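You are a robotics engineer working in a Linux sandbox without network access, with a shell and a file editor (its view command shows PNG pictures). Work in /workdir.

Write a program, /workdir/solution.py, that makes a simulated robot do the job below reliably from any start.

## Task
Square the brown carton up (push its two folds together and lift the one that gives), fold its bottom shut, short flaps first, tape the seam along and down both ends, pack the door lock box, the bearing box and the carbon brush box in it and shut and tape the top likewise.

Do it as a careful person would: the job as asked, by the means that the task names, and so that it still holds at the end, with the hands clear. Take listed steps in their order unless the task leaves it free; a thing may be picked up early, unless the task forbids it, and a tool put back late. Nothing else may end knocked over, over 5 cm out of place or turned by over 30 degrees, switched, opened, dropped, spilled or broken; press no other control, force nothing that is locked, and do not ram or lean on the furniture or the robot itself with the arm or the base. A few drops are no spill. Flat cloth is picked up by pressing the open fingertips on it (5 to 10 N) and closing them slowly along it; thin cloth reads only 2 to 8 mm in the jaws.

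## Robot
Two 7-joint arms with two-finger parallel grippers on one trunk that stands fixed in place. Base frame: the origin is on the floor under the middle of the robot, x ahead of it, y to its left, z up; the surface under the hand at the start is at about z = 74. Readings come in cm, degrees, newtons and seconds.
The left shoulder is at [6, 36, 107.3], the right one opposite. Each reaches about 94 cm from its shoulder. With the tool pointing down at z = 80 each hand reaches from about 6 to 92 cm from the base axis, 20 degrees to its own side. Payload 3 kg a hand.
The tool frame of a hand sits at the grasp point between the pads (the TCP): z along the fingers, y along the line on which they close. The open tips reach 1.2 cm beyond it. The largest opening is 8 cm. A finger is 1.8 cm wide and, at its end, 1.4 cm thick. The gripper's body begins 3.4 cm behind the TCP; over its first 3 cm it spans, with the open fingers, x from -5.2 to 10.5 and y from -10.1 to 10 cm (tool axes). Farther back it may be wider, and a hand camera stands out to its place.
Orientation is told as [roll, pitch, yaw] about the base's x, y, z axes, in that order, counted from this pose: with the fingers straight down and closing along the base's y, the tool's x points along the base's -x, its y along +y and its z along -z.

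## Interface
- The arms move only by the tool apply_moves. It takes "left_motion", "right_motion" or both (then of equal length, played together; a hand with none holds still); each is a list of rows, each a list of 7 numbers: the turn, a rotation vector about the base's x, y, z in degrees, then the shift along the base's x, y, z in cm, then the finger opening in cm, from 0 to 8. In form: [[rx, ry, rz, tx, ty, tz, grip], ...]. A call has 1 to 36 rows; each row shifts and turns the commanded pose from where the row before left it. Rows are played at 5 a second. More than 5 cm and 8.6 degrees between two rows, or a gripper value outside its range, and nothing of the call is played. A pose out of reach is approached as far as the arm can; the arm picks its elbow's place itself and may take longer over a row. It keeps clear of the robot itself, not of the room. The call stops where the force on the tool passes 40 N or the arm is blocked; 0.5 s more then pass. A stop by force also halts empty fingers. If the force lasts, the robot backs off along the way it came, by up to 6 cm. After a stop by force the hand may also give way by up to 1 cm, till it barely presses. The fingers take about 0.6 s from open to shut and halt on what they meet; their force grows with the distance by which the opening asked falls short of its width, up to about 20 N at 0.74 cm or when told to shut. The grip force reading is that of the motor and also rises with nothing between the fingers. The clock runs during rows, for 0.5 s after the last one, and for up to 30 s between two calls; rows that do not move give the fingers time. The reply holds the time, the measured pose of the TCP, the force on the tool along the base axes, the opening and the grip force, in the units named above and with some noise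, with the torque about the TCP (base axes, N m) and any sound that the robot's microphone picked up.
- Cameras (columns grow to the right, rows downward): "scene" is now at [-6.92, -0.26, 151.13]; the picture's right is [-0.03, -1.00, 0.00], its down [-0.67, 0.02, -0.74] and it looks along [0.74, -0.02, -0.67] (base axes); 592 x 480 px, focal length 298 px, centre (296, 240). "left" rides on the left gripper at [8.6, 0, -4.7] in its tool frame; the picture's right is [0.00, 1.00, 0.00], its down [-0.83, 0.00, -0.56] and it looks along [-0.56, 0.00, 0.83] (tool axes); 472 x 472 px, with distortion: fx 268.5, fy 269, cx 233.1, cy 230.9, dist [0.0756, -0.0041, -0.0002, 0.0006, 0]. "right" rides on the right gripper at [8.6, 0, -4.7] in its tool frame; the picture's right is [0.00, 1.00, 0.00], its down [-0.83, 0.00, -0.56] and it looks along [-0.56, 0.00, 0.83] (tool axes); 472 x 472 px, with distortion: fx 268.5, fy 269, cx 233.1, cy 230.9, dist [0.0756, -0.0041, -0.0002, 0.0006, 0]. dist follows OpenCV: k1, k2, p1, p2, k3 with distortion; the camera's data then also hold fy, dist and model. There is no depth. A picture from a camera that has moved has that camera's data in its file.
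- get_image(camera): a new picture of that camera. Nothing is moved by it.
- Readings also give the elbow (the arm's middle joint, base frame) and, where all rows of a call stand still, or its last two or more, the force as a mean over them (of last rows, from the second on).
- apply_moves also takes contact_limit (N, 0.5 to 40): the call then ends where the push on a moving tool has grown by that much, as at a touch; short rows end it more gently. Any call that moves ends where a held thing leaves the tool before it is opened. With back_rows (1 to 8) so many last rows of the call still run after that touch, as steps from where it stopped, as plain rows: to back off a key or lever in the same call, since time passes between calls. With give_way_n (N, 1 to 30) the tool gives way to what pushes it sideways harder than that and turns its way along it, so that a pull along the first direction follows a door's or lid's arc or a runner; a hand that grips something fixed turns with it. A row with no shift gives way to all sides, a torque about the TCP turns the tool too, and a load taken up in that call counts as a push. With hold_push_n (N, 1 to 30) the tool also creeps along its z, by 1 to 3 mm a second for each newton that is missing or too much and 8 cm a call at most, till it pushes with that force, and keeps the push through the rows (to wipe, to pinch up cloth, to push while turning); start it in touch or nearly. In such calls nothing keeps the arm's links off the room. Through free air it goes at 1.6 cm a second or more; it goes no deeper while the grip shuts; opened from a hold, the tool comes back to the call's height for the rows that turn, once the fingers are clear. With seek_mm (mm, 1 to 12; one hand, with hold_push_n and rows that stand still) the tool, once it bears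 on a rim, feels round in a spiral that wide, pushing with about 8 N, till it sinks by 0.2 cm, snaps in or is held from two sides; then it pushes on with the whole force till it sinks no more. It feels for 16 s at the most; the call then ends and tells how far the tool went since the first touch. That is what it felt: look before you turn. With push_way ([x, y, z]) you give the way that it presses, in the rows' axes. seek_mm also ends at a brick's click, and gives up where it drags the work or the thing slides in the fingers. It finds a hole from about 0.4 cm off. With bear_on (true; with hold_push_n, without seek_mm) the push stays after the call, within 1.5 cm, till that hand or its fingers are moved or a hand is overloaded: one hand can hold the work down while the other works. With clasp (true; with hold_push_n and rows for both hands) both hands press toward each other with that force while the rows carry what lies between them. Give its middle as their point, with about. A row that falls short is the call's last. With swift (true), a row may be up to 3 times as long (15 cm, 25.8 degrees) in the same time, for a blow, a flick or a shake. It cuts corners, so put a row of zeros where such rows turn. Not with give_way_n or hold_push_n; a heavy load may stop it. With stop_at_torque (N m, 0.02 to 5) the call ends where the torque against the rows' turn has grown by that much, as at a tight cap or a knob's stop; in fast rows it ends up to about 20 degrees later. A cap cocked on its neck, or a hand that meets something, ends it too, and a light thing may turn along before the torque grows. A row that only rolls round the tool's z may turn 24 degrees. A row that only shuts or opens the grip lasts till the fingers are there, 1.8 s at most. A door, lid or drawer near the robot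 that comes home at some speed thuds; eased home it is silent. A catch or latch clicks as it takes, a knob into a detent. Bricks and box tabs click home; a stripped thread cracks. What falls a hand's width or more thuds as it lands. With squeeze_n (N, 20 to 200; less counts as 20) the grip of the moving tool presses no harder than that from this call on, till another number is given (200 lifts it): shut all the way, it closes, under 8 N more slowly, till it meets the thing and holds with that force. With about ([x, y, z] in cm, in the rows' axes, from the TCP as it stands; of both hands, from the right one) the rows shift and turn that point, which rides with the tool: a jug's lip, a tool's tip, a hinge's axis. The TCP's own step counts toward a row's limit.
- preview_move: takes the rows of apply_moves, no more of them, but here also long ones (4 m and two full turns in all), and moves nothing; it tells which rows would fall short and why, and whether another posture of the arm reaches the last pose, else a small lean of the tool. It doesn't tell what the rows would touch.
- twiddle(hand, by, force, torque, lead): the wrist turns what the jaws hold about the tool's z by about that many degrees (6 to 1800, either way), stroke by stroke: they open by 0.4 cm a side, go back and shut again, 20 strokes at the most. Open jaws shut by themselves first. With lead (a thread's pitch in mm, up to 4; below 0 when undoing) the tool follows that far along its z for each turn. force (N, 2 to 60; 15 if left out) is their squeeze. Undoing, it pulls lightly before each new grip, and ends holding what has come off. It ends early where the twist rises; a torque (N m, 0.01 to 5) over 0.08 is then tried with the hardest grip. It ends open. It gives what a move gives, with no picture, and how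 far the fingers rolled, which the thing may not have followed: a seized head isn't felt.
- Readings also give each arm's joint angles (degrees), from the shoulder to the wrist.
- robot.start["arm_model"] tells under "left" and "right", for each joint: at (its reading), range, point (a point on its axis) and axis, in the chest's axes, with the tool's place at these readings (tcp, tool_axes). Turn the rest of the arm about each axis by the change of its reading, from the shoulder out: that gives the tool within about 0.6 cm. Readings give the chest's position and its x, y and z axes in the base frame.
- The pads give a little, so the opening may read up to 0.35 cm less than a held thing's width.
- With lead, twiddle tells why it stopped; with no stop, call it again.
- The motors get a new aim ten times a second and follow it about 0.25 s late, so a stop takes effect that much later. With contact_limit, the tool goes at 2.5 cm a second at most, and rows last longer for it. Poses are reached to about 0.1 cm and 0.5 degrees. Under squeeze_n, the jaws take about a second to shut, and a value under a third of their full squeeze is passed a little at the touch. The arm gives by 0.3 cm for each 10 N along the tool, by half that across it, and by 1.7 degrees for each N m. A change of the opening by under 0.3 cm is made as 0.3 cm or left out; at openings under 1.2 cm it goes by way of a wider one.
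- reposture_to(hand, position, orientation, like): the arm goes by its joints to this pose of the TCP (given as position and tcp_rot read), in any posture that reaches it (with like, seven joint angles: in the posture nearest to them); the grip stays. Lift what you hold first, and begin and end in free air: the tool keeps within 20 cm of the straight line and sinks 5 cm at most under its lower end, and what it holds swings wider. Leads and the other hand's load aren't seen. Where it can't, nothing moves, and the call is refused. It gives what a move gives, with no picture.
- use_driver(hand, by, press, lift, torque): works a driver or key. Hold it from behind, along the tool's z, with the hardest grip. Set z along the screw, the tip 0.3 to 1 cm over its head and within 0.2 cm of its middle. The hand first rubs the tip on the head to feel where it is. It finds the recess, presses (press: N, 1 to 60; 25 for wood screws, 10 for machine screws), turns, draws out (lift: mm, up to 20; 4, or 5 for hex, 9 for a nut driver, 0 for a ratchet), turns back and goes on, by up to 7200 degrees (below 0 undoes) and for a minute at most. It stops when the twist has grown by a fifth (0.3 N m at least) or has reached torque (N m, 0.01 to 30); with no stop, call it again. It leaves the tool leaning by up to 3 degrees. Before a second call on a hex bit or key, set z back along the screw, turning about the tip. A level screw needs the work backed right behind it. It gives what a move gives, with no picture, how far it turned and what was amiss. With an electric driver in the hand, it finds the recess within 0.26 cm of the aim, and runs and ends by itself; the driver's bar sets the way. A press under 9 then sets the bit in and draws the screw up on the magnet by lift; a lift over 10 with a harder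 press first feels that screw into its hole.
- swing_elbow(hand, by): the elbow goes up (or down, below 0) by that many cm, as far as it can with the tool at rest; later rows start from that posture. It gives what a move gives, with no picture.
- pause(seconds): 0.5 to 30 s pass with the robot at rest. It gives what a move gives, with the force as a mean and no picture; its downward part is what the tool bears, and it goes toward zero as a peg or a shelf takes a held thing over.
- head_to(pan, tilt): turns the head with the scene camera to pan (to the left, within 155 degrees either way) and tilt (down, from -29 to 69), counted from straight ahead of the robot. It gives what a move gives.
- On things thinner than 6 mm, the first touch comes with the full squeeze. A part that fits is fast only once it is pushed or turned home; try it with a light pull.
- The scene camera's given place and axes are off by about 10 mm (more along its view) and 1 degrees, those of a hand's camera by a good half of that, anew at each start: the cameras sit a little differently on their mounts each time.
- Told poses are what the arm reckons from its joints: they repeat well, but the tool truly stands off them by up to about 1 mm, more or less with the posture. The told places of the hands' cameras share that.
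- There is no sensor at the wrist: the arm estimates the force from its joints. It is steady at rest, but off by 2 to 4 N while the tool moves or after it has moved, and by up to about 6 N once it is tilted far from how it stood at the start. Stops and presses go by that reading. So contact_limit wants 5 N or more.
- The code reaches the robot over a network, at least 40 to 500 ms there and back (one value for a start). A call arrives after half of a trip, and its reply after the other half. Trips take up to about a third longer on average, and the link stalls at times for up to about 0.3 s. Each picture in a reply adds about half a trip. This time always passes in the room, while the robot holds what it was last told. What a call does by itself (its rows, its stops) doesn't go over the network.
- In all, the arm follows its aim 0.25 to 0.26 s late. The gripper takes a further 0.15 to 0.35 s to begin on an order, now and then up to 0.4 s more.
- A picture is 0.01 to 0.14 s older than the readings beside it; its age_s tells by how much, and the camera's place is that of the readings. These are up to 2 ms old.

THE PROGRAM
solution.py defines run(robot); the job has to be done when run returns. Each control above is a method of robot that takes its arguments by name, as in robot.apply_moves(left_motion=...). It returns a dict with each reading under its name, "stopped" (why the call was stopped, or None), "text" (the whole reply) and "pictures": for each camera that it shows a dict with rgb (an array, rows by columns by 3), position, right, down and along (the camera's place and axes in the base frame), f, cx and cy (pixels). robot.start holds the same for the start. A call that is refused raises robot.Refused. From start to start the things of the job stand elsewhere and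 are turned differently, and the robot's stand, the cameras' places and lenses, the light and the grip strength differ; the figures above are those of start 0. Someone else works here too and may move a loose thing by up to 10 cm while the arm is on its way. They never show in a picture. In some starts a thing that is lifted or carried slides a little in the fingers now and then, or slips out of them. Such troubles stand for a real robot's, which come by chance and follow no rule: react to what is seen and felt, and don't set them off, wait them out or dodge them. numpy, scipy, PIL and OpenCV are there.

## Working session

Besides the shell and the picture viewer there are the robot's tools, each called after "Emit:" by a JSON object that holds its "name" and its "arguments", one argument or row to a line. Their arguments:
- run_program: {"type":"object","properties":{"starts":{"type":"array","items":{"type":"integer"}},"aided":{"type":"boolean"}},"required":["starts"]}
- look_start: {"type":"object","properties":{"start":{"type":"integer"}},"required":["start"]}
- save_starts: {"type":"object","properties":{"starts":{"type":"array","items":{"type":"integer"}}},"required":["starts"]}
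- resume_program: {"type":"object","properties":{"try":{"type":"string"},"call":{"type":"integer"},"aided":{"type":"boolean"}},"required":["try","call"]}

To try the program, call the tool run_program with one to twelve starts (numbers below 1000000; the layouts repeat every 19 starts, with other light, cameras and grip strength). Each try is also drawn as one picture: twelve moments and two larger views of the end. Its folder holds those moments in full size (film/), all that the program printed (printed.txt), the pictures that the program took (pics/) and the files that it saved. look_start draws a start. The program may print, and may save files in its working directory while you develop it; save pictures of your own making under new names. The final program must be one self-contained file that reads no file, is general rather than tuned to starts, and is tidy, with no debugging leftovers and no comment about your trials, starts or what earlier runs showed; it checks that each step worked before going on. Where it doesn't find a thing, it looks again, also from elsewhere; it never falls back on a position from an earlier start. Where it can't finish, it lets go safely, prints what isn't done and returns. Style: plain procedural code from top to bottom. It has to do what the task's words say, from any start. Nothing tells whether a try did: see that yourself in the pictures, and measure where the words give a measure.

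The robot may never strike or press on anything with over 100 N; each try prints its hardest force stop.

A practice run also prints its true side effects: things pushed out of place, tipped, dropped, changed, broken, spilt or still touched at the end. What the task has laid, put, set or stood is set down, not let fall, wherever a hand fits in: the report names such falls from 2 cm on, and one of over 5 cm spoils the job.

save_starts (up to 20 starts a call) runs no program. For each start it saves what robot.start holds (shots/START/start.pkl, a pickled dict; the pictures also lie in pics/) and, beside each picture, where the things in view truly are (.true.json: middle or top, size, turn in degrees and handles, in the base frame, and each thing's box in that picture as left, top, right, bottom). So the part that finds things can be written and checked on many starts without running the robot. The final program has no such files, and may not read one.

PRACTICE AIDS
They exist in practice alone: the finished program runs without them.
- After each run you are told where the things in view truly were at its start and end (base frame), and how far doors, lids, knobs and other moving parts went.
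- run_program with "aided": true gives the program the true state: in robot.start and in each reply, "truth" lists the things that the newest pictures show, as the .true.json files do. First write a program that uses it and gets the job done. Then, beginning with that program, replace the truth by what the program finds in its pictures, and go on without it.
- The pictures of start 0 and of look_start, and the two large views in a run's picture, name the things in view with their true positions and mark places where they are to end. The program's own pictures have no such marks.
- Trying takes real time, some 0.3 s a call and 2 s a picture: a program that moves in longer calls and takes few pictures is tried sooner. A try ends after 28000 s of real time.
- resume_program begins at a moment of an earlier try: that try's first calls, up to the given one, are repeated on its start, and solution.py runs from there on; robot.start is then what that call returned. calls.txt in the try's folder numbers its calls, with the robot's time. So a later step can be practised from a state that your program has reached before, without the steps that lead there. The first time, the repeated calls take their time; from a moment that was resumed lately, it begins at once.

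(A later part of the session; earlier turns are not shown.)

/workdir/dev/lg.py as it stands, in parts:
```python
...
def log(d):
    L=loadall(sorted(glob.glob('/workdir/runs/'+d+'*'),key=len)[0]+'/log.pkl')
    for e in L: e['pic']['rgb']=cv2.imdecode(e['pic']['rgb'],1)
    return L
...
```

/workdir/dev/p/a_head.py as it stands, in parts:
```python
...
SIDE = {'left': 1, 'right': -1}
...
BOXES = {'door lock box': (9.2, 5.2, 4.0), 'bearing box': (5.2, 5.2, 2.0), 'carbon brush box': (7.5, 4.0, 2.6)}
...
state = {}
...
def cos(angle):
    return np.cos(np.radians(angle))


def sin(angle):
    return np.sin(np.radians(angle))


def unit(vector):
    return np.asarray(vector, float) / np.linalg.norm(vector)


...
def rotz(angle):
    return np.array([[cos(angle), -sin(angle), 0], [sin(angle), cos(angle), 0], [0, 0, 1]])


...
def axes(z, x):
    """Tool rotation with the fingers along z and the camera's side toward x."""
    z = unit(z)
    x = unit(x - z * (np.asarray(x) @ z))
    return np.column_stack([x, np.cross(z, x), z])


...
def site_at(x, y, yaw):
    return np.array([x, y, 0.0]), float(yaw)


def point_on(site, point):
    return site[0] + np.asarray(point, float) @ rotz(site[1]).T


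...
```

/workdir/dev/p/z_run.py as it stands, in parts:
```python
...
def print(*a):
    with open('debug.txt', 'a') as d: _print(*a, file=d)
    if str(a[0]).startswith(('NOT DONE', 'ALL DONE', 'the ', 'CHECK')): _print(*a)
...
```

Emit:
{"name": "resume_program", "arguments": {
  "try": "runs/038_start23",
  "call": 289,
  "aided": true
}}

```text
start 23: the program ran to its end; ended at 756 s after 59 calls; force stops 0; side effects: none; picture: runs/039_start23/film.png
truly, at the start (base frame, cm): brown carton middle [70.7, -15.9, 74.2], turned -77.0 degrees; door lock box middle [88.6, 17.1, 76.0], turned -175.0 degrees; brown carton inside top [66.3, -17.0, 81.3], turned -77.0 degrees; bearing box middle [70.7, 2.6, 75.0], turned -35.0 degrees; carbon brush box middle [67.9, 17.3, 75.3], turned -140.0 degrees; brown carton back bottom flap middle [65.5, -31.6, 75.1], turned to 0.0 degrees (shut 90.0, open 0.0); brown carton front bottom flap middle [62.3, -17.9, 74.2], turned to 0.0 degrees (shut 90.0, open 0.0); brown carton left bottom flap middle [61.9, -14.9, 74.8], turned to 0.0 degrees (shut 90.0, open 0.0); brown carton back wall middle [73.9, -29.6, 75.1], turned to 178.0 degrees (shut 90.0, open 0.0); brown carton left wall middle [70.0, -13.0, 74.8], turned to 2.0 degrees (shut 90.0, open 0.0); brown carton left top flap middle [78.0, -11.1, 74.8], turned to 0.0 degrees (shut 90.0, open 0.0); brown carton back top flap middle [82.3, -27.6, 75.1], turned to 0.0 degrees (shut 90.0, open 0.0); brown carton front top flap middle [79.1, -13.9, 74.2], turned to 0.0 degrees (shut 90.0, open 0.0)
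truly, at the end (base frame, cm): brown carton middle [66.2, 4.6, 79.2], turned -14.0 degrees
truly, parts that move: brown carton back bottom flap turns from 90 (shut) to 0 (open) degrees: 0 at the start, 0 to 90.4 on the way, 90 at the end; brown carton front bottom flap turns from 90 (shut) to 0 (open) degrees: 0 at the start, 0 to 90.3 on the way, 90.1 at the end; brown carton left bottom flap turns from 90 (shut) to 0 (open) degrees: 0 at the start, 0 to 165.5 on the way, 89.7 at the end; brown carton back wall turns from 90 (shut) to 0 (open) degrees: 178 at the start, 45 to 178 on the way, 91.4 at the end; brown carton left wall turns from 90 (shut) to 0 (open) degrees: 2 at the start, 2 to 135 on the way, 88.6 at the end; brown carton left top flap turns from 90 (shut) to 0 (open) degrees: 0 at the start, -100.5 to 163.3 on the way, 90 at the end; brown carton back top flap turns from 90 (shut) to 0 (open) degrees: 0 at the start, -99.2 to 90.3 on the way, 90.2 at the end; brown carton front top flap turns from 90 (shut) to 0 (open) degrees: 0 at the start, -97.1 to 90.4 on the way, 90.3 at the end
ALL DONE 755.9
```

```bash
cd /workdir/dev; sed -n '/^third/,$p' ../runs/039_start23/debug.txt | grep -v "lbof\|babof" | cut -c1-200; python3 lg.py 4 0.9 "tape,carton shut" 039_start23
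```

```text
third t683 | l [58.2, -3.6, 85.9] F[5, -9, 22] w6.94 q[70, 38, -40, 115, -74, -1, 110] | r [63.6, -2.9, 103.1] F[2, 1, 5] w2.2 q[15, 18, 4, 118, 105, 60, 17] rip, rip
      c317 apply t688.9 | l [64.7, 2.1, 87.9] F[3, 0, 1] w7.98 | r [63.6, -2.8, 103.1] F[0, 0, 6] w2.2  
      c318 apply t690.8 | l [64.7, 2.1, 85.9] F[-2, 1, 22] w8.0 | r [63.5, -2.8, 103.1] F[1, -1, 3] w2.2  
beside t691 | l [64.7, 2.1, 85.9] F[-2, 1, 22] w8.0 q[-9, 44, 36, 104, 41, 37, -114] | r [63.5, -2.8, 103.1] F[1, -1, 3] w2.2 q[15, 18, 4, 118, 105, 60, 17] 
      c319 apply t698.7 | l [64.7, 2.1, 85.9] F[-2, 0, 23] w7.99 | r [41.1, 0.2, 98.2] F[-1, -2, -1] w2.2 rip, snap 
      c320 apply t701.6 | l [64.8, 2.0, 85.9] F[-1, 0, 23] w7.99 | r [37.4, 0.8, 92.7] F[2, -1, 0] w2.19  
corner t702 | l [64.8, 2.0, 85.9] F[-1, 0, 23] w7.99 q[-9, 44, 36, 103, 41, 37, -114] | r [37.4, 0.8, 92.7] F[2, -1, 0] w2.19 q[24, 7, 14, 158, 145, 71, -60] rip, snap
      c322 apply t703.4 | l [64.8, 2.0, 85.9] F[2, -2, 21] w7.99 | r [38.8, 0.6, 92.7] F[-7, 2, -2] w2.34  
      c323 apply t704.5 | l [64.8, 2.0, 85.9] F[2, -2, 21] w7.99 | r [38.9, 0.6, 91.9] F[-6, 2, -2] w2.34  
      c324 apply t705.7 | l [64.9, 2.0, 85.9] F[3, -2, 21] w7.99 | r [38.9, 0.6, 91.2] F[-5, 1, -1] w2.34  
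      c325 apply t706.8 | l [64.9, 2.0, 85.9] F[3, -2, 21] w7.99 | r [39.0, 0.7, 90.5] F[-5, 2, -1] w2.35  
      c326 apply t707.9 | l [64.9, 2.0, 85.9] F[3, -2, 22] w7.99 | r [39.0, 0.7, 89.8] F[-6, 2, -2] w2.35  
      c327 apply t709.0 | l [64.9, 2.0, 85.9] F[3, -2, 21] w7.99 | r [39.1, 0.6, 89.0] F[-7, 1, 2] w2.36  
      c328 apply t710.1 | l [64.9, 2.0, 85.9] F[3, -2, 21] w7.99 | r [39.1, 0.6, 88.2] F[-6, 2, -1] w2.36  
near wall t710 | l [64.9, 2.0, 85.9] F[3, -2, 21] w7.99 q[-9, 44, 36, 103, 41, 37, -114] | r [39.1, 0.6, 88.2] F[-6, 2, -1] w2.36 q[22, 17, 12, 153, 141, 75, -63] 
      c329 apply t712.0 | l [64.9, 2.0, 85.9] F[4, -2, 21] w7.99 | r [44.1, -0.1, 93.7] F[-4, 1, -2] w2.37  
      c330 apply t713.2 | l [65.0, 2.0, 85.9] F[6, -3, 20] w7.96 | r [45.6, -0.2, 94.8] F[-11, 2, 4] w2.37  
      c331 apply t714.4 | l [65.0, 2.1, 85.9] F[7, -3, 19] w7.95 | r [47.3, -0.4, 95.8] F[-13, 2, 11] w2.44  
cut t714 | l [65.0, 2.1, 85.9] F[7, -3, 19] w7.95 q[-9, 44, 36, 103, 41, 37, -114] | r [47.3, -0.4, 95.8] F[-13, 2, 11] w2.44 q[17, 8, 11, 144, 124, 61, -8] 
      c332 apply t716.9 | l [65.0, 2.1, 85.9] F[5, -2, 20] w7.95 | r [39.8, 0.4, 93.4] F[2, -2, -2] w2.26  
      c333 apply t719.4 | l [65.0, 2.1, 85.9] F[4, -2, 21] w7.95 | r [36.9, -21.4, 102.5] F[2, 0, -2] w2.24  
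      c334 apply t721.4 | l [65.9, 10.3, 95.9] F[4, -2, 0] w7.98 | r [37.0, -21.4, 102.5] F[2, 0, -5] w2.24  
      c335 apply t727.6 | l [65.8, 10.2, 95.8] F[3, -3, 0] w7.98 | r [78.5, -59.1, 77.4] F[2, 0, -4] w2.19  
      c336 apply t729.2 | l [65.8, 10.3, 95.9] F[3, -3, 0] w7.98 | r [78.5, -59.1, 76.0] F[0, 0, 1] w2.2  
      c337 apply t732.6 | l [65.8, 10.2, 95.9] F[2, -2, 0] w7.98 | r [78.4, -59.1, 87.9] F[-1, -2, 2] w4.99  
      c338 apply t736.7 | l [55.1, 10.0, 113.9] F[2, 0, -1] w7.98 | r [55.0, -18.0, 113.8] F[2, 1, 2] w7.99  
      c341 apply t740.2 | l [44.0, 35.0, 107.9] F[2, -2, 0] w7.98 | r [44.6, 0.8, 95.2] F[0, 0, 0] w7.99  
      c343 apply t745.3 | l [44.0, 35.0, 107.9] F[1, -2, 0] w7.98 | r [75.8, -10.6, 99.4] F[-1, -1, 0] w7.99  
      c345 apply t749.1 | l [44.0, 35.0, 107.9] F[1, -1, 0] w7.98 | r [55.3, -7.0, 115.2] F[1, 0, 0] w7.99  
# 12 put the gun back call 345 t 749.1
      c346 apply t752.7 | l [44.0, 35.0, 107.9] F[2, -1, 0] w7.98 | r [74.0, -55.5, 102.7] F[2, 1, 1] w7.99  
gun (array([ 78.5727943, -58.9881042,   0.       ]), 29.0) 0
      c348 apply t755.9 | l [44.0, 35.0, 108.0] F[2, -2, 1] w7.98 | r [44.0, -45.0, 108.0] F[-1, -2, 0] w7.99  
ALL DONE 755.9
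```

View /tmp/m.png

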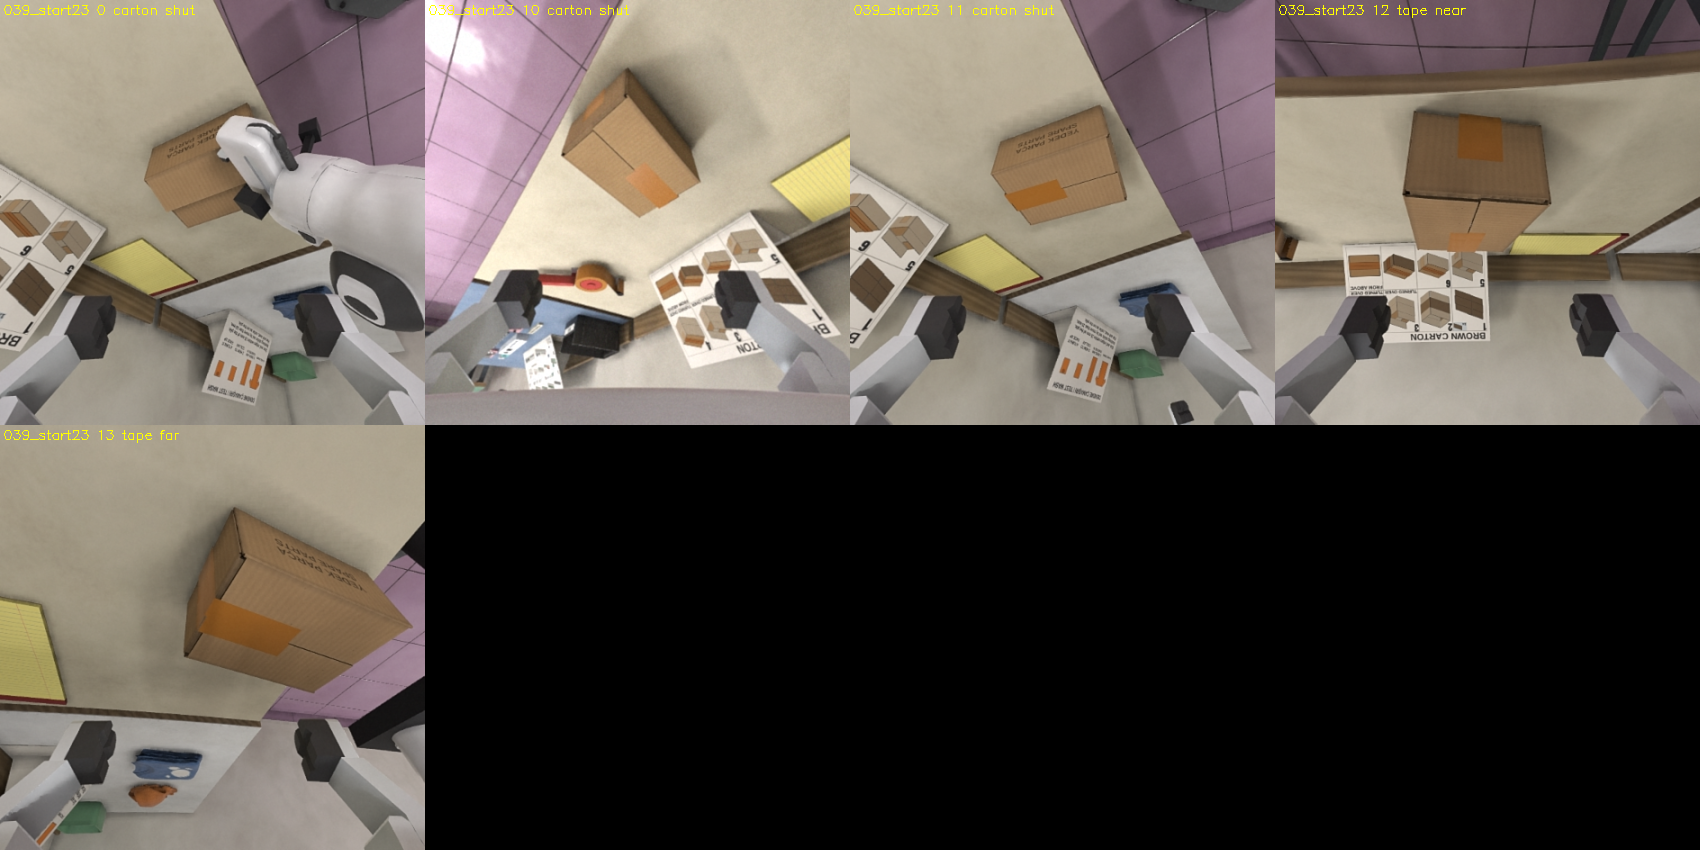

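```bash
cd /workdir/dev; sed -n '1,/^third/p' ../runs/039_start23/debug.txt | cut -c1-220; tail -3 ../runs/039_start23/calls.txt | cut -c1-200; sed -n 280,292p ../runs/039_start23/calls.txt | cut -c1-160;  sed -n 280,292p ../runs/038_start23/calls.txt | cut -c1-160
```

```text
# 11 tape the top call 289 t 630.5
      c290 apply t634.1 | l [58.8, -5.7, 95.0] F[3, -1, 0] w6.98 | r [55.5, -20.0, 113.9] F[2, -1, 0] w8.0  
      c291 apply t638.1 | l [58.8, -5.8, 86.1] F[1, 2, 26] w6.88 | r [55.4, -19.9, 113.9] F[1, 0, 1] w8.0  
straddled t638 | l [58.8, -5.8, 86.1] F[1, 2, 26] w6.88 q[65, 36, -30, 112, -64, 9, 106] | r [55.4, -19.9, 113.9] F[1, 0, 1] w8.0 q[30, -13, -14, 125, 6, 58, -41] 
      c292 apply t639.5 | l [58.8, -5.8, 86.1] F[0, 3, 25] w6.88 | r [55.5, -19.8, 113.9] F[-1, -2, 0] w8.0  
== shut t640 [64.8 -4.  79.2] moved [-0.5  1.8] yaw -8.0 babof=90 batf=76 baw=91 fbof=90 ftf=90 lbof=90 ltf=90 lw=89 rtf=90 q [65, 36, -30, 112, -64, 9, 106] [30, -12, -13, 124, 5, 58, -40]
      c294 apply t643.0 | l [58.8, -5.8, 86.1] F[1, 2, 24] w6.87 | r [74.1, -55.4, 102.7] F[-1, -1, 0] w8.0  
gun (array([ 78.6727943, -58.9881042,   0.       ]), 29.0) 0
      c296 apply t646.2 | l [58.8, -5.8, 86.1] F[1, 2, 24] w6.88 | r [78.7, -59.0, 84.9] F[1, -2, 2] w5.0  
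      c298 apply t647.8 | l [58.8, -5.8, 86.1] F[1, 2, 24] w6.88 | r [78.7, -59.1, 79.0] F[1, -1, 0] w5.0  
      c299 apply t649.8 | l [58.8, -5.8, 86.1] F[1, 2, 24] w6.88 | r [78.7, -59.0, 76.0] F[-2, -2, -1] w5.0  
      c300 apply t651.6 | l [58.8, -5.8, 86.1] F[2, 2, 24] w6.88 | r [78.7, -59.0, 76.0] F[2, -1, 1] w2.2  
      c301 pause t652.8 | l [58.8, -5.8, 86.1] F[1, 2, 24] w6.89 | r [78.6, -59.0, 76.0] F[0, 0, 2] w2.2  
gun held t653 | l [58.8, -5.8, 86.1] F[1, 2, 24] w6.89 q[65, 36, -30, 112, -64, 9, 106] | r [78.6, -59.0, 76.0] F[0, 0, 2] w2.2 q[-10, 61, -11, 73, 27, 42, -64] 
    babof=90 batf=78 baw=91 fbof=90 ftf=90 lbof=90 ltf=90 lw=89 ([80.9, -55.8, 76.9], [[73.6, -61.8, 76.9]], 0)
      c303 apply t654.6 | l [58.8, -5.8, 86.1] F[1, 2, 24] w6.89 | r [78.6, -59.0, 78.9] F[0, -1, -5] w2.2  
gun lifted t655 | l [58.8, -5.8, 86.1] F[1, 2, 24] w6.89 q[65, 36, -30, 112, -64, 9, 106] | r [78.6, -59.0, 78.9] F[0, -1, -5] w2.2 q[-10, 57, -12, 75, 26, 43, -63] 
    babof=90 batf=78 baw=91 fbof=90 ftf=90 lbof=90 ltf=90 lw=89 ([80.9, -55.7, 79.8], [[73.6, -61.8, 79.8]], 0)
      c305 apply t661.1 | l [58.8, -5.8, 86.0] F[1, 1, 23] w6.9 | r [61.5, -27.7, 107.6] F[0, 0, -2] w2.19  
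      c306 apply t664.0 | l [58.8, -5.8, 86.0] F[1, 0, 24] w6.9 | r [77.1, -4.6, 106.2] F[1, -1, -1] w2.19  
gun up t664 | l [58.8, -5.8, 86.0] F[1, 0, 24] w6.9 q[65, 36, -30, 112, -64, 9, 106] | r [77.1, -4.6, 106.2] F[1, -1, -1] w2.19 q[13, 35, -1, 87, 93, 64, 47] 
    babof=90 batf=79 baw=91 fbof=90 ftf=90 lbof=90 ltf=90 lw=89 rtf=90 rw=89 ([79.4, -5.9, 103.0], [[75.8, -5.3, 111.8]], 89)
gun up t664 | l [58.8, -5.8, 86.0] F[1, 0, 24] w6.9 q[65, 36, -30, 112, -64, 9, 106] | r [77.1, -4.6, 106.2] F[1, -1, -1] w2.19 q[13, 35, -1, 87, 93, 64, 47] 
    babof=90 batf=79 baw=91 fbof=90 ftf=90 lbof=90 ltf=90 lw=89 rtf=90 rw=89 ([79.4, -5.9, 103.0], [[75.8, -5.3, 111.8]], 89)
      c309 apply t666.5 | l [58.8, -5.8, 86.0] F[1, 1, 24] w6.91 | r [77.9, -4.7, 97.4] F[1, 0, -4] w2.19  
      c310 apply t668.2 | l [58.8, -5.8, 86.0] F[2, 1, 24] w6.91 | r [75.5, -4.4, 97.5] F[8, -1, -2] w2.23 rip 
far wall t668 | l [58.8, -5.8, 86.0] F[2, 1, 24] w6.91 q[65, 36, -30, 112, -64, 9, 106] | r [75.5, -4.4, 97.5] F[8, -1, -2] w2.23 q[14, 40, 0, 90, 96, 65, 38] rip
      c311 apply t672.7 | l [58.8, -5.8, 86.0] F[2, 1, 22] w6.9 | r [74.4, -4.2, 105.2] F[2, 1, -3] w2.19 rip 
over t673 | l [58.8, -5.8, 86.0] F[2, 1, 22] w6.9 q[65, 36, -30, 112, -64, 9, 106] | r [74.4, -4.2, 105.2] F[2, 1, -3] w2.19 q[14, 32, 0, 94, 94, 64, 44] rip
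    babof=90 batf=80 baw=91 fbof=90 ftf=90 lbof=90 ltf=90 lw=89 rtf=90 rw=89 ([76.7, -5.4, 101.9], [[73.1, -5.0, 110.7]], 90)
      c313 apply t676.1 | l [58.8, -5.8, 86.0] F[4, -1, 3] w6.98 | r [74.4, -4.2, 103.7] F[3, 0, 0] w2.19 rip stopped in row 12 (right hand): the force on the tool changed by as much as was asked; the commanded pose now 
touch 0.9734670290027196
      c314 apply t677.8 | l [58.2, -3.6, 85.9] F[5, -10, 21] w6.94 | r [74.4, -4.2, 103.6] F[-1, 1, -2] w2.19  
      c315 apply t683.4 | l [58.2, -3.6, 85.9] F[5, -9, 22] w6.94 | r [63.6, -2.9, 103.1] F[2, 1, 5] w2.2 rip, rip 
third t683 | l [58.2, -3.6, 85.9] F[5, -9, 22] w6.94 q[70, 38, -40, 115, -74, -1, 110] | r [63.6, -2.9, 103.1] F[2, 1, 5] w2.2 q[15, 18, 4, 118, 105, 60, 17] rip, rip
346 752.7 s apply_moves
347 752.9 s get_image
348 755.9 s apply_moves
280 614.1 s apply_moves
281 614.3 s get_image
282 614.6 s get_image
283 618.1 s apply_moves
284 619.9 s apply_moves
285 623.2 s apply_moves
286 626.6 s apply_moves
287 630.0 s apply_moves
288 630.1 s get_image
289 630.5 s get_image
290 634.1 s apply_moves
291 638.1 s apply_moves
292 639.5 s apply_moves
280 621.1 s apply_moves
281 621.3 s get_image
282 621.6 s get_image
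283 625.0 s apply_moves
284 626.8 s apply_moves
285 630.1 s apply_moves
286 633.5 s apply_moves
287 636.9 s apply_moves
288 637.0 s get_image
289 637.4 s get_image
290 640.8 s apply_moves
291 644.9 s apply_moves
292 646.2 s apply_moves
```

```bash
cd /workdir/dev; python3 lg.py 8 0.5 "survey left,survey right" 038_start0 038_start6 038_start27 038_start31
```

```text
Traceback (most recent call last):
  File "/workdir/dev/lg.py", line 25, in <module>
    sheet(ims,int(sys.argv[1]),scale=float(sys.argv[2]),labels=lab)
    ~~~~~^^^^^^^^^^^^^^^^^^^^^^^^^^^^^^^^^^^^^^^^^^^^^^^^^^^^^^^^^^
  File "/workdir/dev/lg.py", line 14, in sheet
    h=max(i.shape[0] for i in ims);w=max(i.shape[1] for i in ims)
ValueError: max() iterable argument is empty
```

View /tmp/m.png

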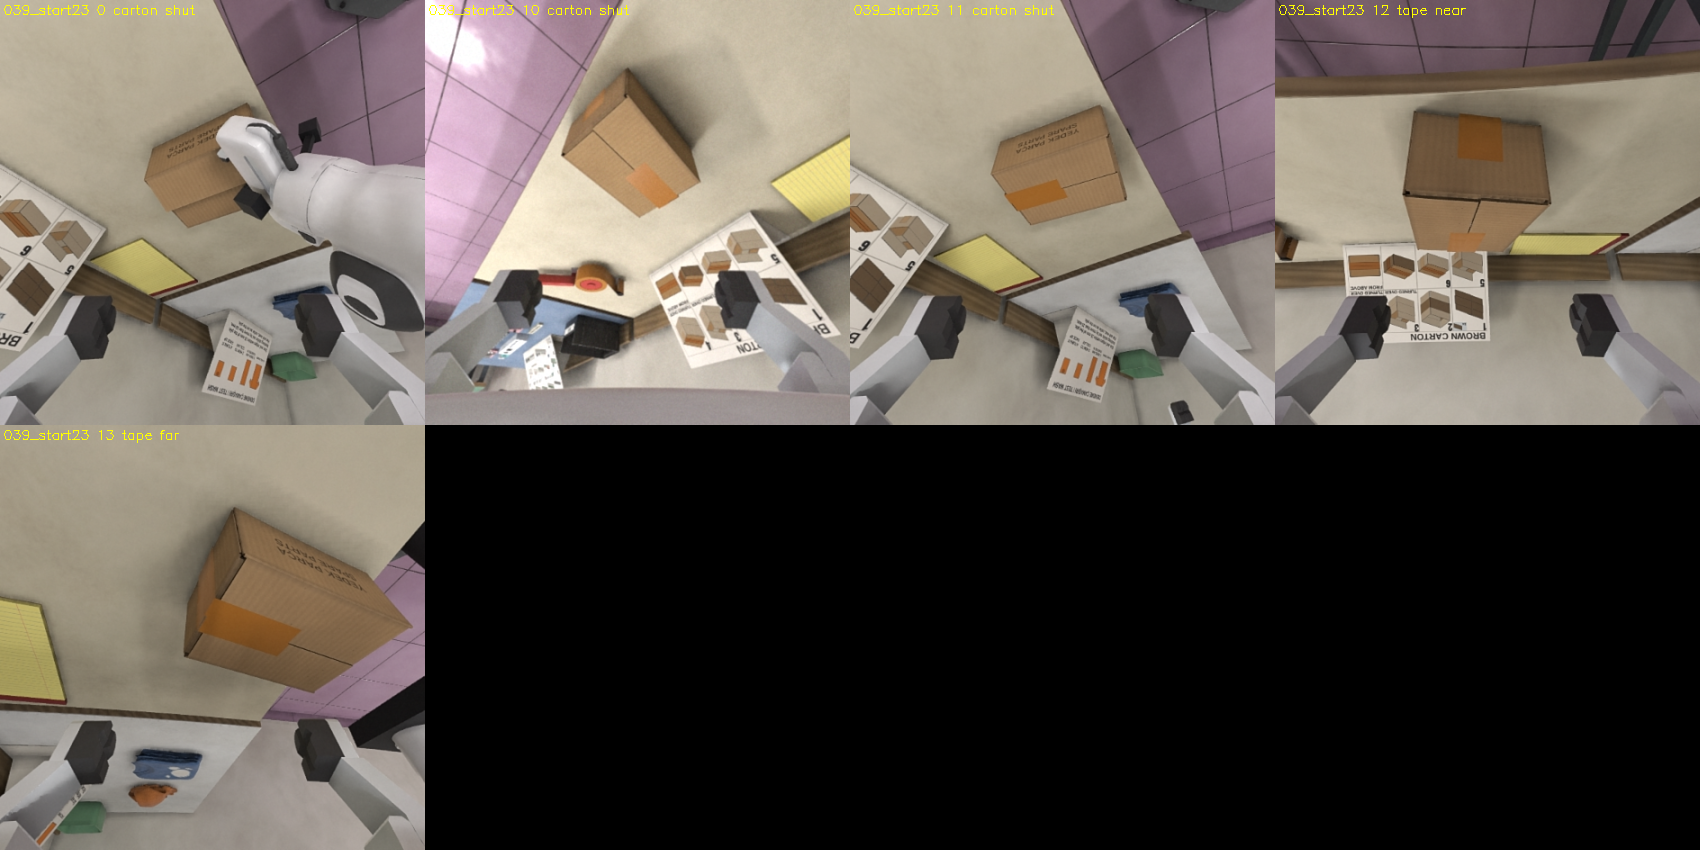

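```bash
cd /workdir/dev; python3 lg.py 8 0.48 "survey  left,survey  right" 038_start0 038_start6 038_start27
```

```text
(no output)
```

View /tmp/m.png

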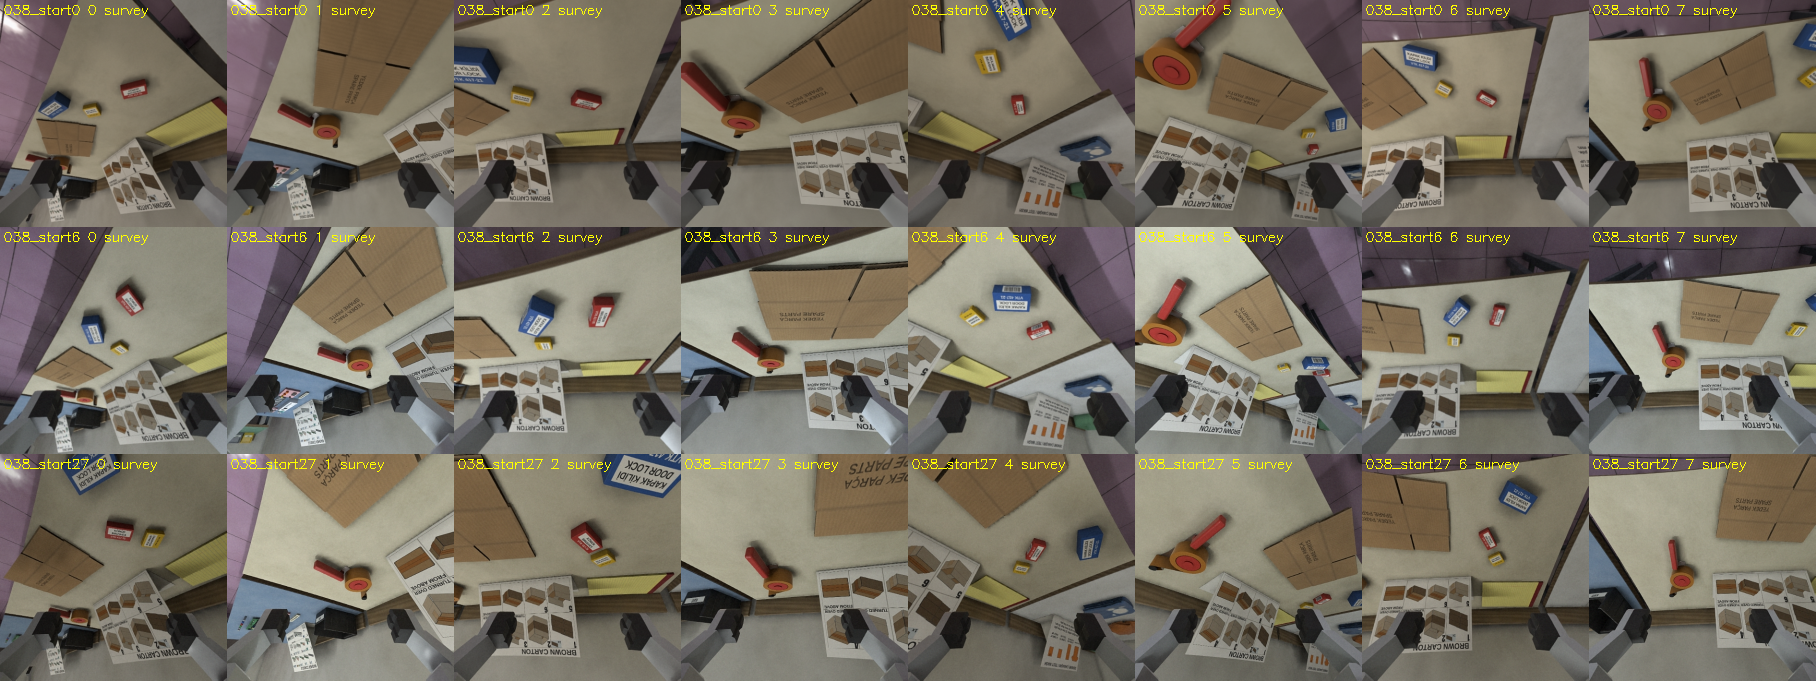

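```bash
cd /workdir/dev; cat > p/v1.py <<'E'


# ---------------------------------------------------------------- pictures

def picture(hand):
    """A new picture. Its tint, the logs of red over green and of green over blue, is blind to shadows."""
    view = dict(state['robot'].get_image(camera=hand)['pictures'][hand], hand=hand)
    logs = np.log(cv2.GaussianBlur(view['rgb'].astype(np.float32), (0, 0), 0.7) + 3)
    view['tint'] = logs[..., :2] - logs[..., 1:]
    return view


def camera(view):
    """The camera's place and axes, corrected for the way it sits on its mount."""
    told = np.column_stack([view['right'], view['down'], view['along']])
    mount = state['mount'][view['hand']]
    return view['position'] + told @ mount[:3], told @ Rotation.from_rotvec(mount[3:], degrees=True).as_matrix()


def project(view, points):
    place, rotation = camera(view)
    local = (points - place) @ rotation
    x, y = np.moveaxis(np.clip(local[..., :2] / np.maximum(local[..., 2:], 0.1), -2, 2), -1, 0)
    k1, k2, p1, p2, k3 = view['dist']
    r2 = x * x + y * y
    gain = 1 + r2 * (k1 + r2 * (k2 + r2 * k3)) + 2 * (p1 * y + p2 * x)
    return np.stack([(x * gain + p2 * r2) * view['f'] + view['cx'], (y * gain + p1 * r2) * view['fy'] + view['cy']], -1)


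def sight_lines(view, pixels):
    """Directions through pixels, in the camera's axes."""
    lens = np.array([[view['f'], 0, view['cx']], [0, view['fy'], view['cy']], [0, 0, 1]])
    flat = cv2.undistortPoints(np.reshape(pixels, (-1, 1, 2)).astype(float), lens, np.array(view['dist']))[:, 0]
    lines = np.column_stack([flat, np.ones(len(flat))])
    return lines / np.linalg.norm(lines, axis=1, keepdims=True)


def seen_at(view, pixels, height):
    """Where the sight lines through pixels come down to a height."""
    place, rotation = camera(view)
    lines = sight_lines(view, pixels) @ rotation.T
    return place + lines * (height - place[2]) / np.minimum(lines[:, 2:], -0.01)


def sample(image, pixels):
    """An image's values at pixels; NaN outside it and where the fingers are."""
    rows, columns = pixels[..., 1], pixels[..., 0]
    values = map_coordinates(image, [rows, columns], order=1, cval=np.nan)
    return np.where(rows < FINGER_ROW, values, np.nan)


def calibrate(views):
    """Correct the cameras' mounts, so that the sight lines to what two pictures share do meet."""
    features = []
    for view in views:
        grey = cv2.normalize(cv2.cvtColor(view['rgb'], cv2.COLOR_RGB2GRAY), None, 0, 255, cv2.NORM_MINMAX)
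        spots, codes = cv2.SIFT_create(contrastThreshold=0.02, enable_precise_upscale=True).detectAndCompute(grey, None)
        features.append((sight_lines(view, [spot.pt for spot in spots]), codes))
    pairs = []
    for i, j in combinations(range(len(views)), 2):
        matches = cv2.BFMatcher().knnMatch(features[i][1], features[j][1], k=2)
        good = [best for best, second in matches if best.distance < 0.8 * second.distance]
        pairs.append((views[i], features[i][0][[match.queryIdx for match in good]],
                      views[j], features[j][0][[match.trainIdx for match in good]]))

    def misses(mounts):
        state['mount'] = dict(zip(SIDE, mounts.reshape(2, 6)))
        found = []
        for first, first_lines, second, second_lines in pairs:
            (here, rotation), (there, other_rotation) = camera(first), camera(second)
            a, b, base = first_lines @ rotation.T, second_lines @ other_rotation.T, unit(there - here)
            normals = np.cross(a, base), np.cross(b, base)
            scale = np.sqrt((normals[0] ** 2 + normals[1] ** 2).sum(axis=1))
            found.append(first['f'] * (normals[0] * b).sum(axis=1) / scale)
        return np.concatenate(found)

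    mounts = np.zeros(12)
    for tolerance in (4, 2, 1, 0.6, 0.6):
        weights = 1 / (1 + (misses(mounts) / tolerance) ** 2) ** 1.5
        mounts = least_squares(lambda mounts: np.r_[weights * misses(mounts), mounts * PRIOR], mounts).x
    return np.sum(np.abs(misses(mounts)) < 0.6)
E
cat > vt.py <<'E'
# test harness: loads head + vision with a fake robot replaying logged pictures
import sys,numpy as np,cv2
from lg import log,sheet
from itertools import combinations
from scipy.ndimage import map_coordinates
FINGER_ROW=305; PRIOR=4
def load(*files):
    for f in files: exec(open('/workdir/dev/p/'+f).read(),globals())
class Fake:
    def get_image(self,camera): return {'pictures':{camera:self.e['pic']}}
def view_of(e):
    state['robot']=f=Fake(); f.e=e; v=picture(e['cam']); v['e']=e; return v
E
cat > t1.py <<'E'
import vt,time,pickle; from vt import *
vt.load('a_head.py','v1.py'); globals().update(vars(vt)); np.set_printoptions(precision=2,suppress=True,linewidth=150)
M={}
for d in ['038_start%d'%s for s in (0,6,27,23,31,36)]:
    L=log(d); V=[view_of(e) for e in L if e['tag']=='survey' and e['cam']!='scene']
    t=time.time(); n=calibrate(V); print(d,n,'%.1fs'%(time.time()-t),state['mount']['left'],state['mount']['right']); M[d]=state['mount']
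pickle.dump(M,open('mounts.pkl','wb'))
E
python3 t1.py
```

```text
038_start0 839 1.0s [-0.21 -0.02 -0.14  0.05 -0.12 -0.15] [ 0.1   0.27  0.81  0.16 -0.41 -0.35]
038_start6 723 0.9s [-0.27 -0.21  0.49  0.72 -0.63 -0.29] [ 0.24  0.28 -0.02 -0.05  0.38 -0.27]
038_start27 473 0.9s [-0.14  0.06  0.22  0.02 -0.35 -0.26] [ 0.09  0.02 -0.38 -0.11  0.19 -0.15]
038_start23 691 1.0s [ 0.34  0.19 -0.49 -0.19  0.28 -0.12] [ 0.32 -0.43 -0.02  0.39  0.48  0.25]
038_start31 663 1.0s [-0.05  0.44  0.07 -0.28 -0.4  -0.41] [ 0.64 -0.15 -0.1   0.41  0.25  0.  ]
038_start36 937 1.0s [-0.16  0.03 -0.31 -0.3  -0.44 -0.38] [-0.08 -0.02  0.07  0.05  0.09 -0.1 ]
```

```bash
cd /workdir/dev; cat > t2.py <<'E'
import vt,time,pickle; from vt import *
vt.load('a_head.py','v1.py'); globals().update(vars(vt)); np.set_printoptions(precision=2,suppress=True,linewidth=170)
M=pickle.load(open('mounts.pkl','rb'))
def tint(v,P):
    px=project(v,np.array(P,float)); t=np.stack([sample(v['tint'][...,k],px) for k in (0,1)]+[sample(v['rgb'][...,1].astype(float),px)],-1); t=t[~np.isnan(t[:,0])]
    return np.median(t,0) if len(t)>3 else np.full(3,np.nan)
G=np.array([[a,b,0] for a in np.linspace(-1,1,9) for b in np.linspace(-1,1,9)])
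rows={}
for d in M:
    L=log(d); state['mount']=M[d]
    for e in L:
        if e['tag']!='survey' or e['cam']=='scene': continue
        v=view_of(e); T=e['truth']; tab=tint(v,G*[12,35,0]+[76,-10,74]); r={'table':tab}
        for n in BOXES:
            if n in T:
                t=T[n]; s=np.array(t['size']); ring=[[a*(s[0]/2-.25),b*(s[1]/2-.25),74+s[2]] for a in np.linspace(-1,1,7) for b in (-1,1)]
                r[n]=tint(v,point_on(site_at(*t['centre'][:2],t['yaw']),ring))-tab*[1,1,0]
        if 'brown carton' in T:
            t=T['brown carton']; r['carton']=tint(v,point_on(site_at(*t['centre'][:2],t['yaw']+90),G*[10,14,0]+[0,-7,75]))-tab*[1,1,0]
        if 'red tape gun' in T:
            t=T['red tape gun']; g=(np.array([*t['handles'][0][:2], 0]) + rotz(t['yaw']) @ X * 5.8, t['yaw'])
            r['handle']=tint(v,point_on(g,G*[4,.5,0]+[-6,0,78.2]))-tab*[1,1,0]; r['hub']=tint(v,point_on(g,G*2+[7.2,2.8,79.3]))-tab*[1,1,0]
            r['roll']=tint(v,point_on(g,[[7.2+4.7*cos(a),2.8+4.7*sin(a),79.3] for a in range(0,360,20)]))-tab*[1,1,0]
        r['floor']=tint(v,G*[15,30,0]+[15,-10,0])-tab*[1,1,0]
        for k in r: rows.setdefault(k,{}).setdefault(d[4:]+e['cam'][0],[]).append(r[k])
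for k in rows:
    print(k)
    for c,v in rows[k].items():
        v=np.array(v); v=v[~np.isnan(v[:,0])]
        if len(v): print('   ',c,np.median(v,0),np.ptp(v,axis=0)[:2],end='')
    print()
E
python3 t2.py | sed 's/start//g;s/  */ /g'
```

```text
table
 0l [ 0.07 0.17 118.78] [0. 0.] 0r [ 0.22 0.35 89.34] [0.1 0.17] 6l [ 0.01 0.11 152.13] [0. 0.] 6r [ 0.15 0.28 121.06] [0.02 0.14] 27l [ 0.05 0.17 120.16] [0.01 0.01] 27r [ 0.02 0.15 144.59] [0. 0.01] 23l [ 0.06 0.14 146.43] [0.01 0.01] 23r [ 0.21 0.31 125.04] [0.1 0.11] 31l [ -0.05 0.16 129.07] [0. 0.01] 31r [ 0.12 0.2 117.49] [0.15 0.1 ] 36l [ 0.01 0.13 112.74] [0.01 0. ] 36r [ 0.1 0.25 91.66] [0.11 0.06]
door lock box
 0l [-0.3 -0.53 65.99] [0.19 0.14] 0r [-0.32 -0.47 59.84] [0.07 0.14] 6l [-0.19 -0.36 98.57] [0.11 0.15] 6r [-0.26 -0.32 88.03] [0. 0.] 27l [-0.1 -0.21 88.76] [0.06 0.11] 23l [-0.15 -0.34 83.37] [0.17 0.29] 31l [-0.23 -0.4 95.31] [0.34 0.41] 36l [-0.32 -0.52 59.57] [0.13 0.09]
bearing box
 0l [ 0.13 0.65 120.5 ] [0.04 0.45] 0r [ 0. 0.4 93.68] [0.13 0.29] 6l [ 0.1 0.46 158.94] [0.02 0.14] 6r [ -0.06 0.29 156.67] [0. 0.08] 27l [ 0.12 0.7 111.16] [0.04 0.33] 23l [ 0.08 0.34 157.24] [0.08 0.53] 23r [ -0.04 0.01 170.58] [0. 0.] 31l [ 0.12 0.55 123.63] [0.05 0.33] 36l [ 0.13 0.57 123.2 ] [0.03 0.42] 36r [ 0.06 0.37 129.8 ] [0. 0.]
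carbon brush box
 0l [ 0.73 -0.01 42.81] [0.13 0.03] 6l [ 0.42 -0.03 85.12] [0.46 0.05] 27l [ 0.82 -0. 39.52] [0.23 0.04] 27r [ 0.59 -0.02 69.44] [0. 0.] 23l [ 0.55 -0.03 66.7 ] [0.52 0.04] 31l [ 0.66 -0.02 45.5 ] [0.81 0.02] 36l [ 0.4 -0.03 68.81] [0.06 0.03]
carton
 0l [ 0.16 0.17 87.22] [0. 0.] 0r [ 0. 0.01 84.95] [0.1 0.16] 6l [ 0.16 0.19 114.74] [0.01 0. ] 6r [ 0.01 0.01 116.67] [0.02 0.14] 27l [ 0.17 0.19 92.07] [0. 0.01] 27r [ 0.17 0.18 101.66] [0.01 0.01] 23l [ 0.17 0.18 116.47] [0.01 0.01] 23r [ 0.01 0.01 115.7 ] [0.1 0.11] 31l [ 0.17 0.17 102.36] [0. 0.01] 31r [ 0.14 0.17 117.14] [0.15 0.05] 36l [ 0.16 0.17 88.02] [0. 0.] 36r [ 0. 0.01 84.66] [0. 0.01]
handle
 0r [ 0.64 -0.25 54.09] [0.26 0.19] 6r [ 0.81 -0.08 65.42] [0. 0.] 27r [ 0.91 -0.03 54.35] [0.22 0.03] 23r [ 0.49 -0.2 77.52] [0.33 0.11] 31r [ 0.71 -0.09 80.91] [0.41 0.13] 36r [ 0.73 -0.22 52.79] [0.41 0.11]
hub
 0r [ 0.68 -0.22 49.63] [0.3 0.21] 6r [ 0.88 -0.07 59.26] [0. 0.] 27r [ 0.91 -0.03 55.57] [0.17 0.03] 23r [ 0.69 -0.2 68.45] [0.25 0.15] 31r [ 0.81 -0.07 58.92] [0.21 0.12] 36r [ 0.77 -0.2 45.03] [0.24 0.1 ]
roll
 0r [ 0.18 0.28 84.54] [0.15 0.41] 6r [ 0.21 0.61 117.2 ] [0. 0.] 27r [ 0.35 0.52 97.77] [0.04 0.19] 23r [ 0.17 0.27 114.51] [0.15 0.31] 31r [ 0.27 0.51 108.12] [0.14 0.21] 36l [ 0.28 0.26 95.42] [0. 0.] 36r [ 0.2 0.35 79.53] [0.13 0.21]
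floor
 0l [ 0.09 -0.24 116.65] [0. 0.] 0r [ 0.1 -0.3 63.44] [0. 0.] 6l [ 0.16 -0.29 96.73] [0. 0.] 6r [ 0.01 -0.32 88.22] [0. 0.] 27l [ 0.07 -0.23 114.51] [0. 0.] 27r [ 0.16 -0.28 62.66] [0. 0.] 23l [ 0.07 -0.22 180.65] [0. 0.] 23r [ 0.1 -0.33 81.32] [0. 0.] 31l [ 0.06 -0.23 166.44] [0. 0.] 31r [-0. -0.32 82.05] [0. 0.] 36l [ 0.1 -0.26 113.55] [0. 0.] 36r [ 0.1 -0.39 74.53] [0. 0.]
```

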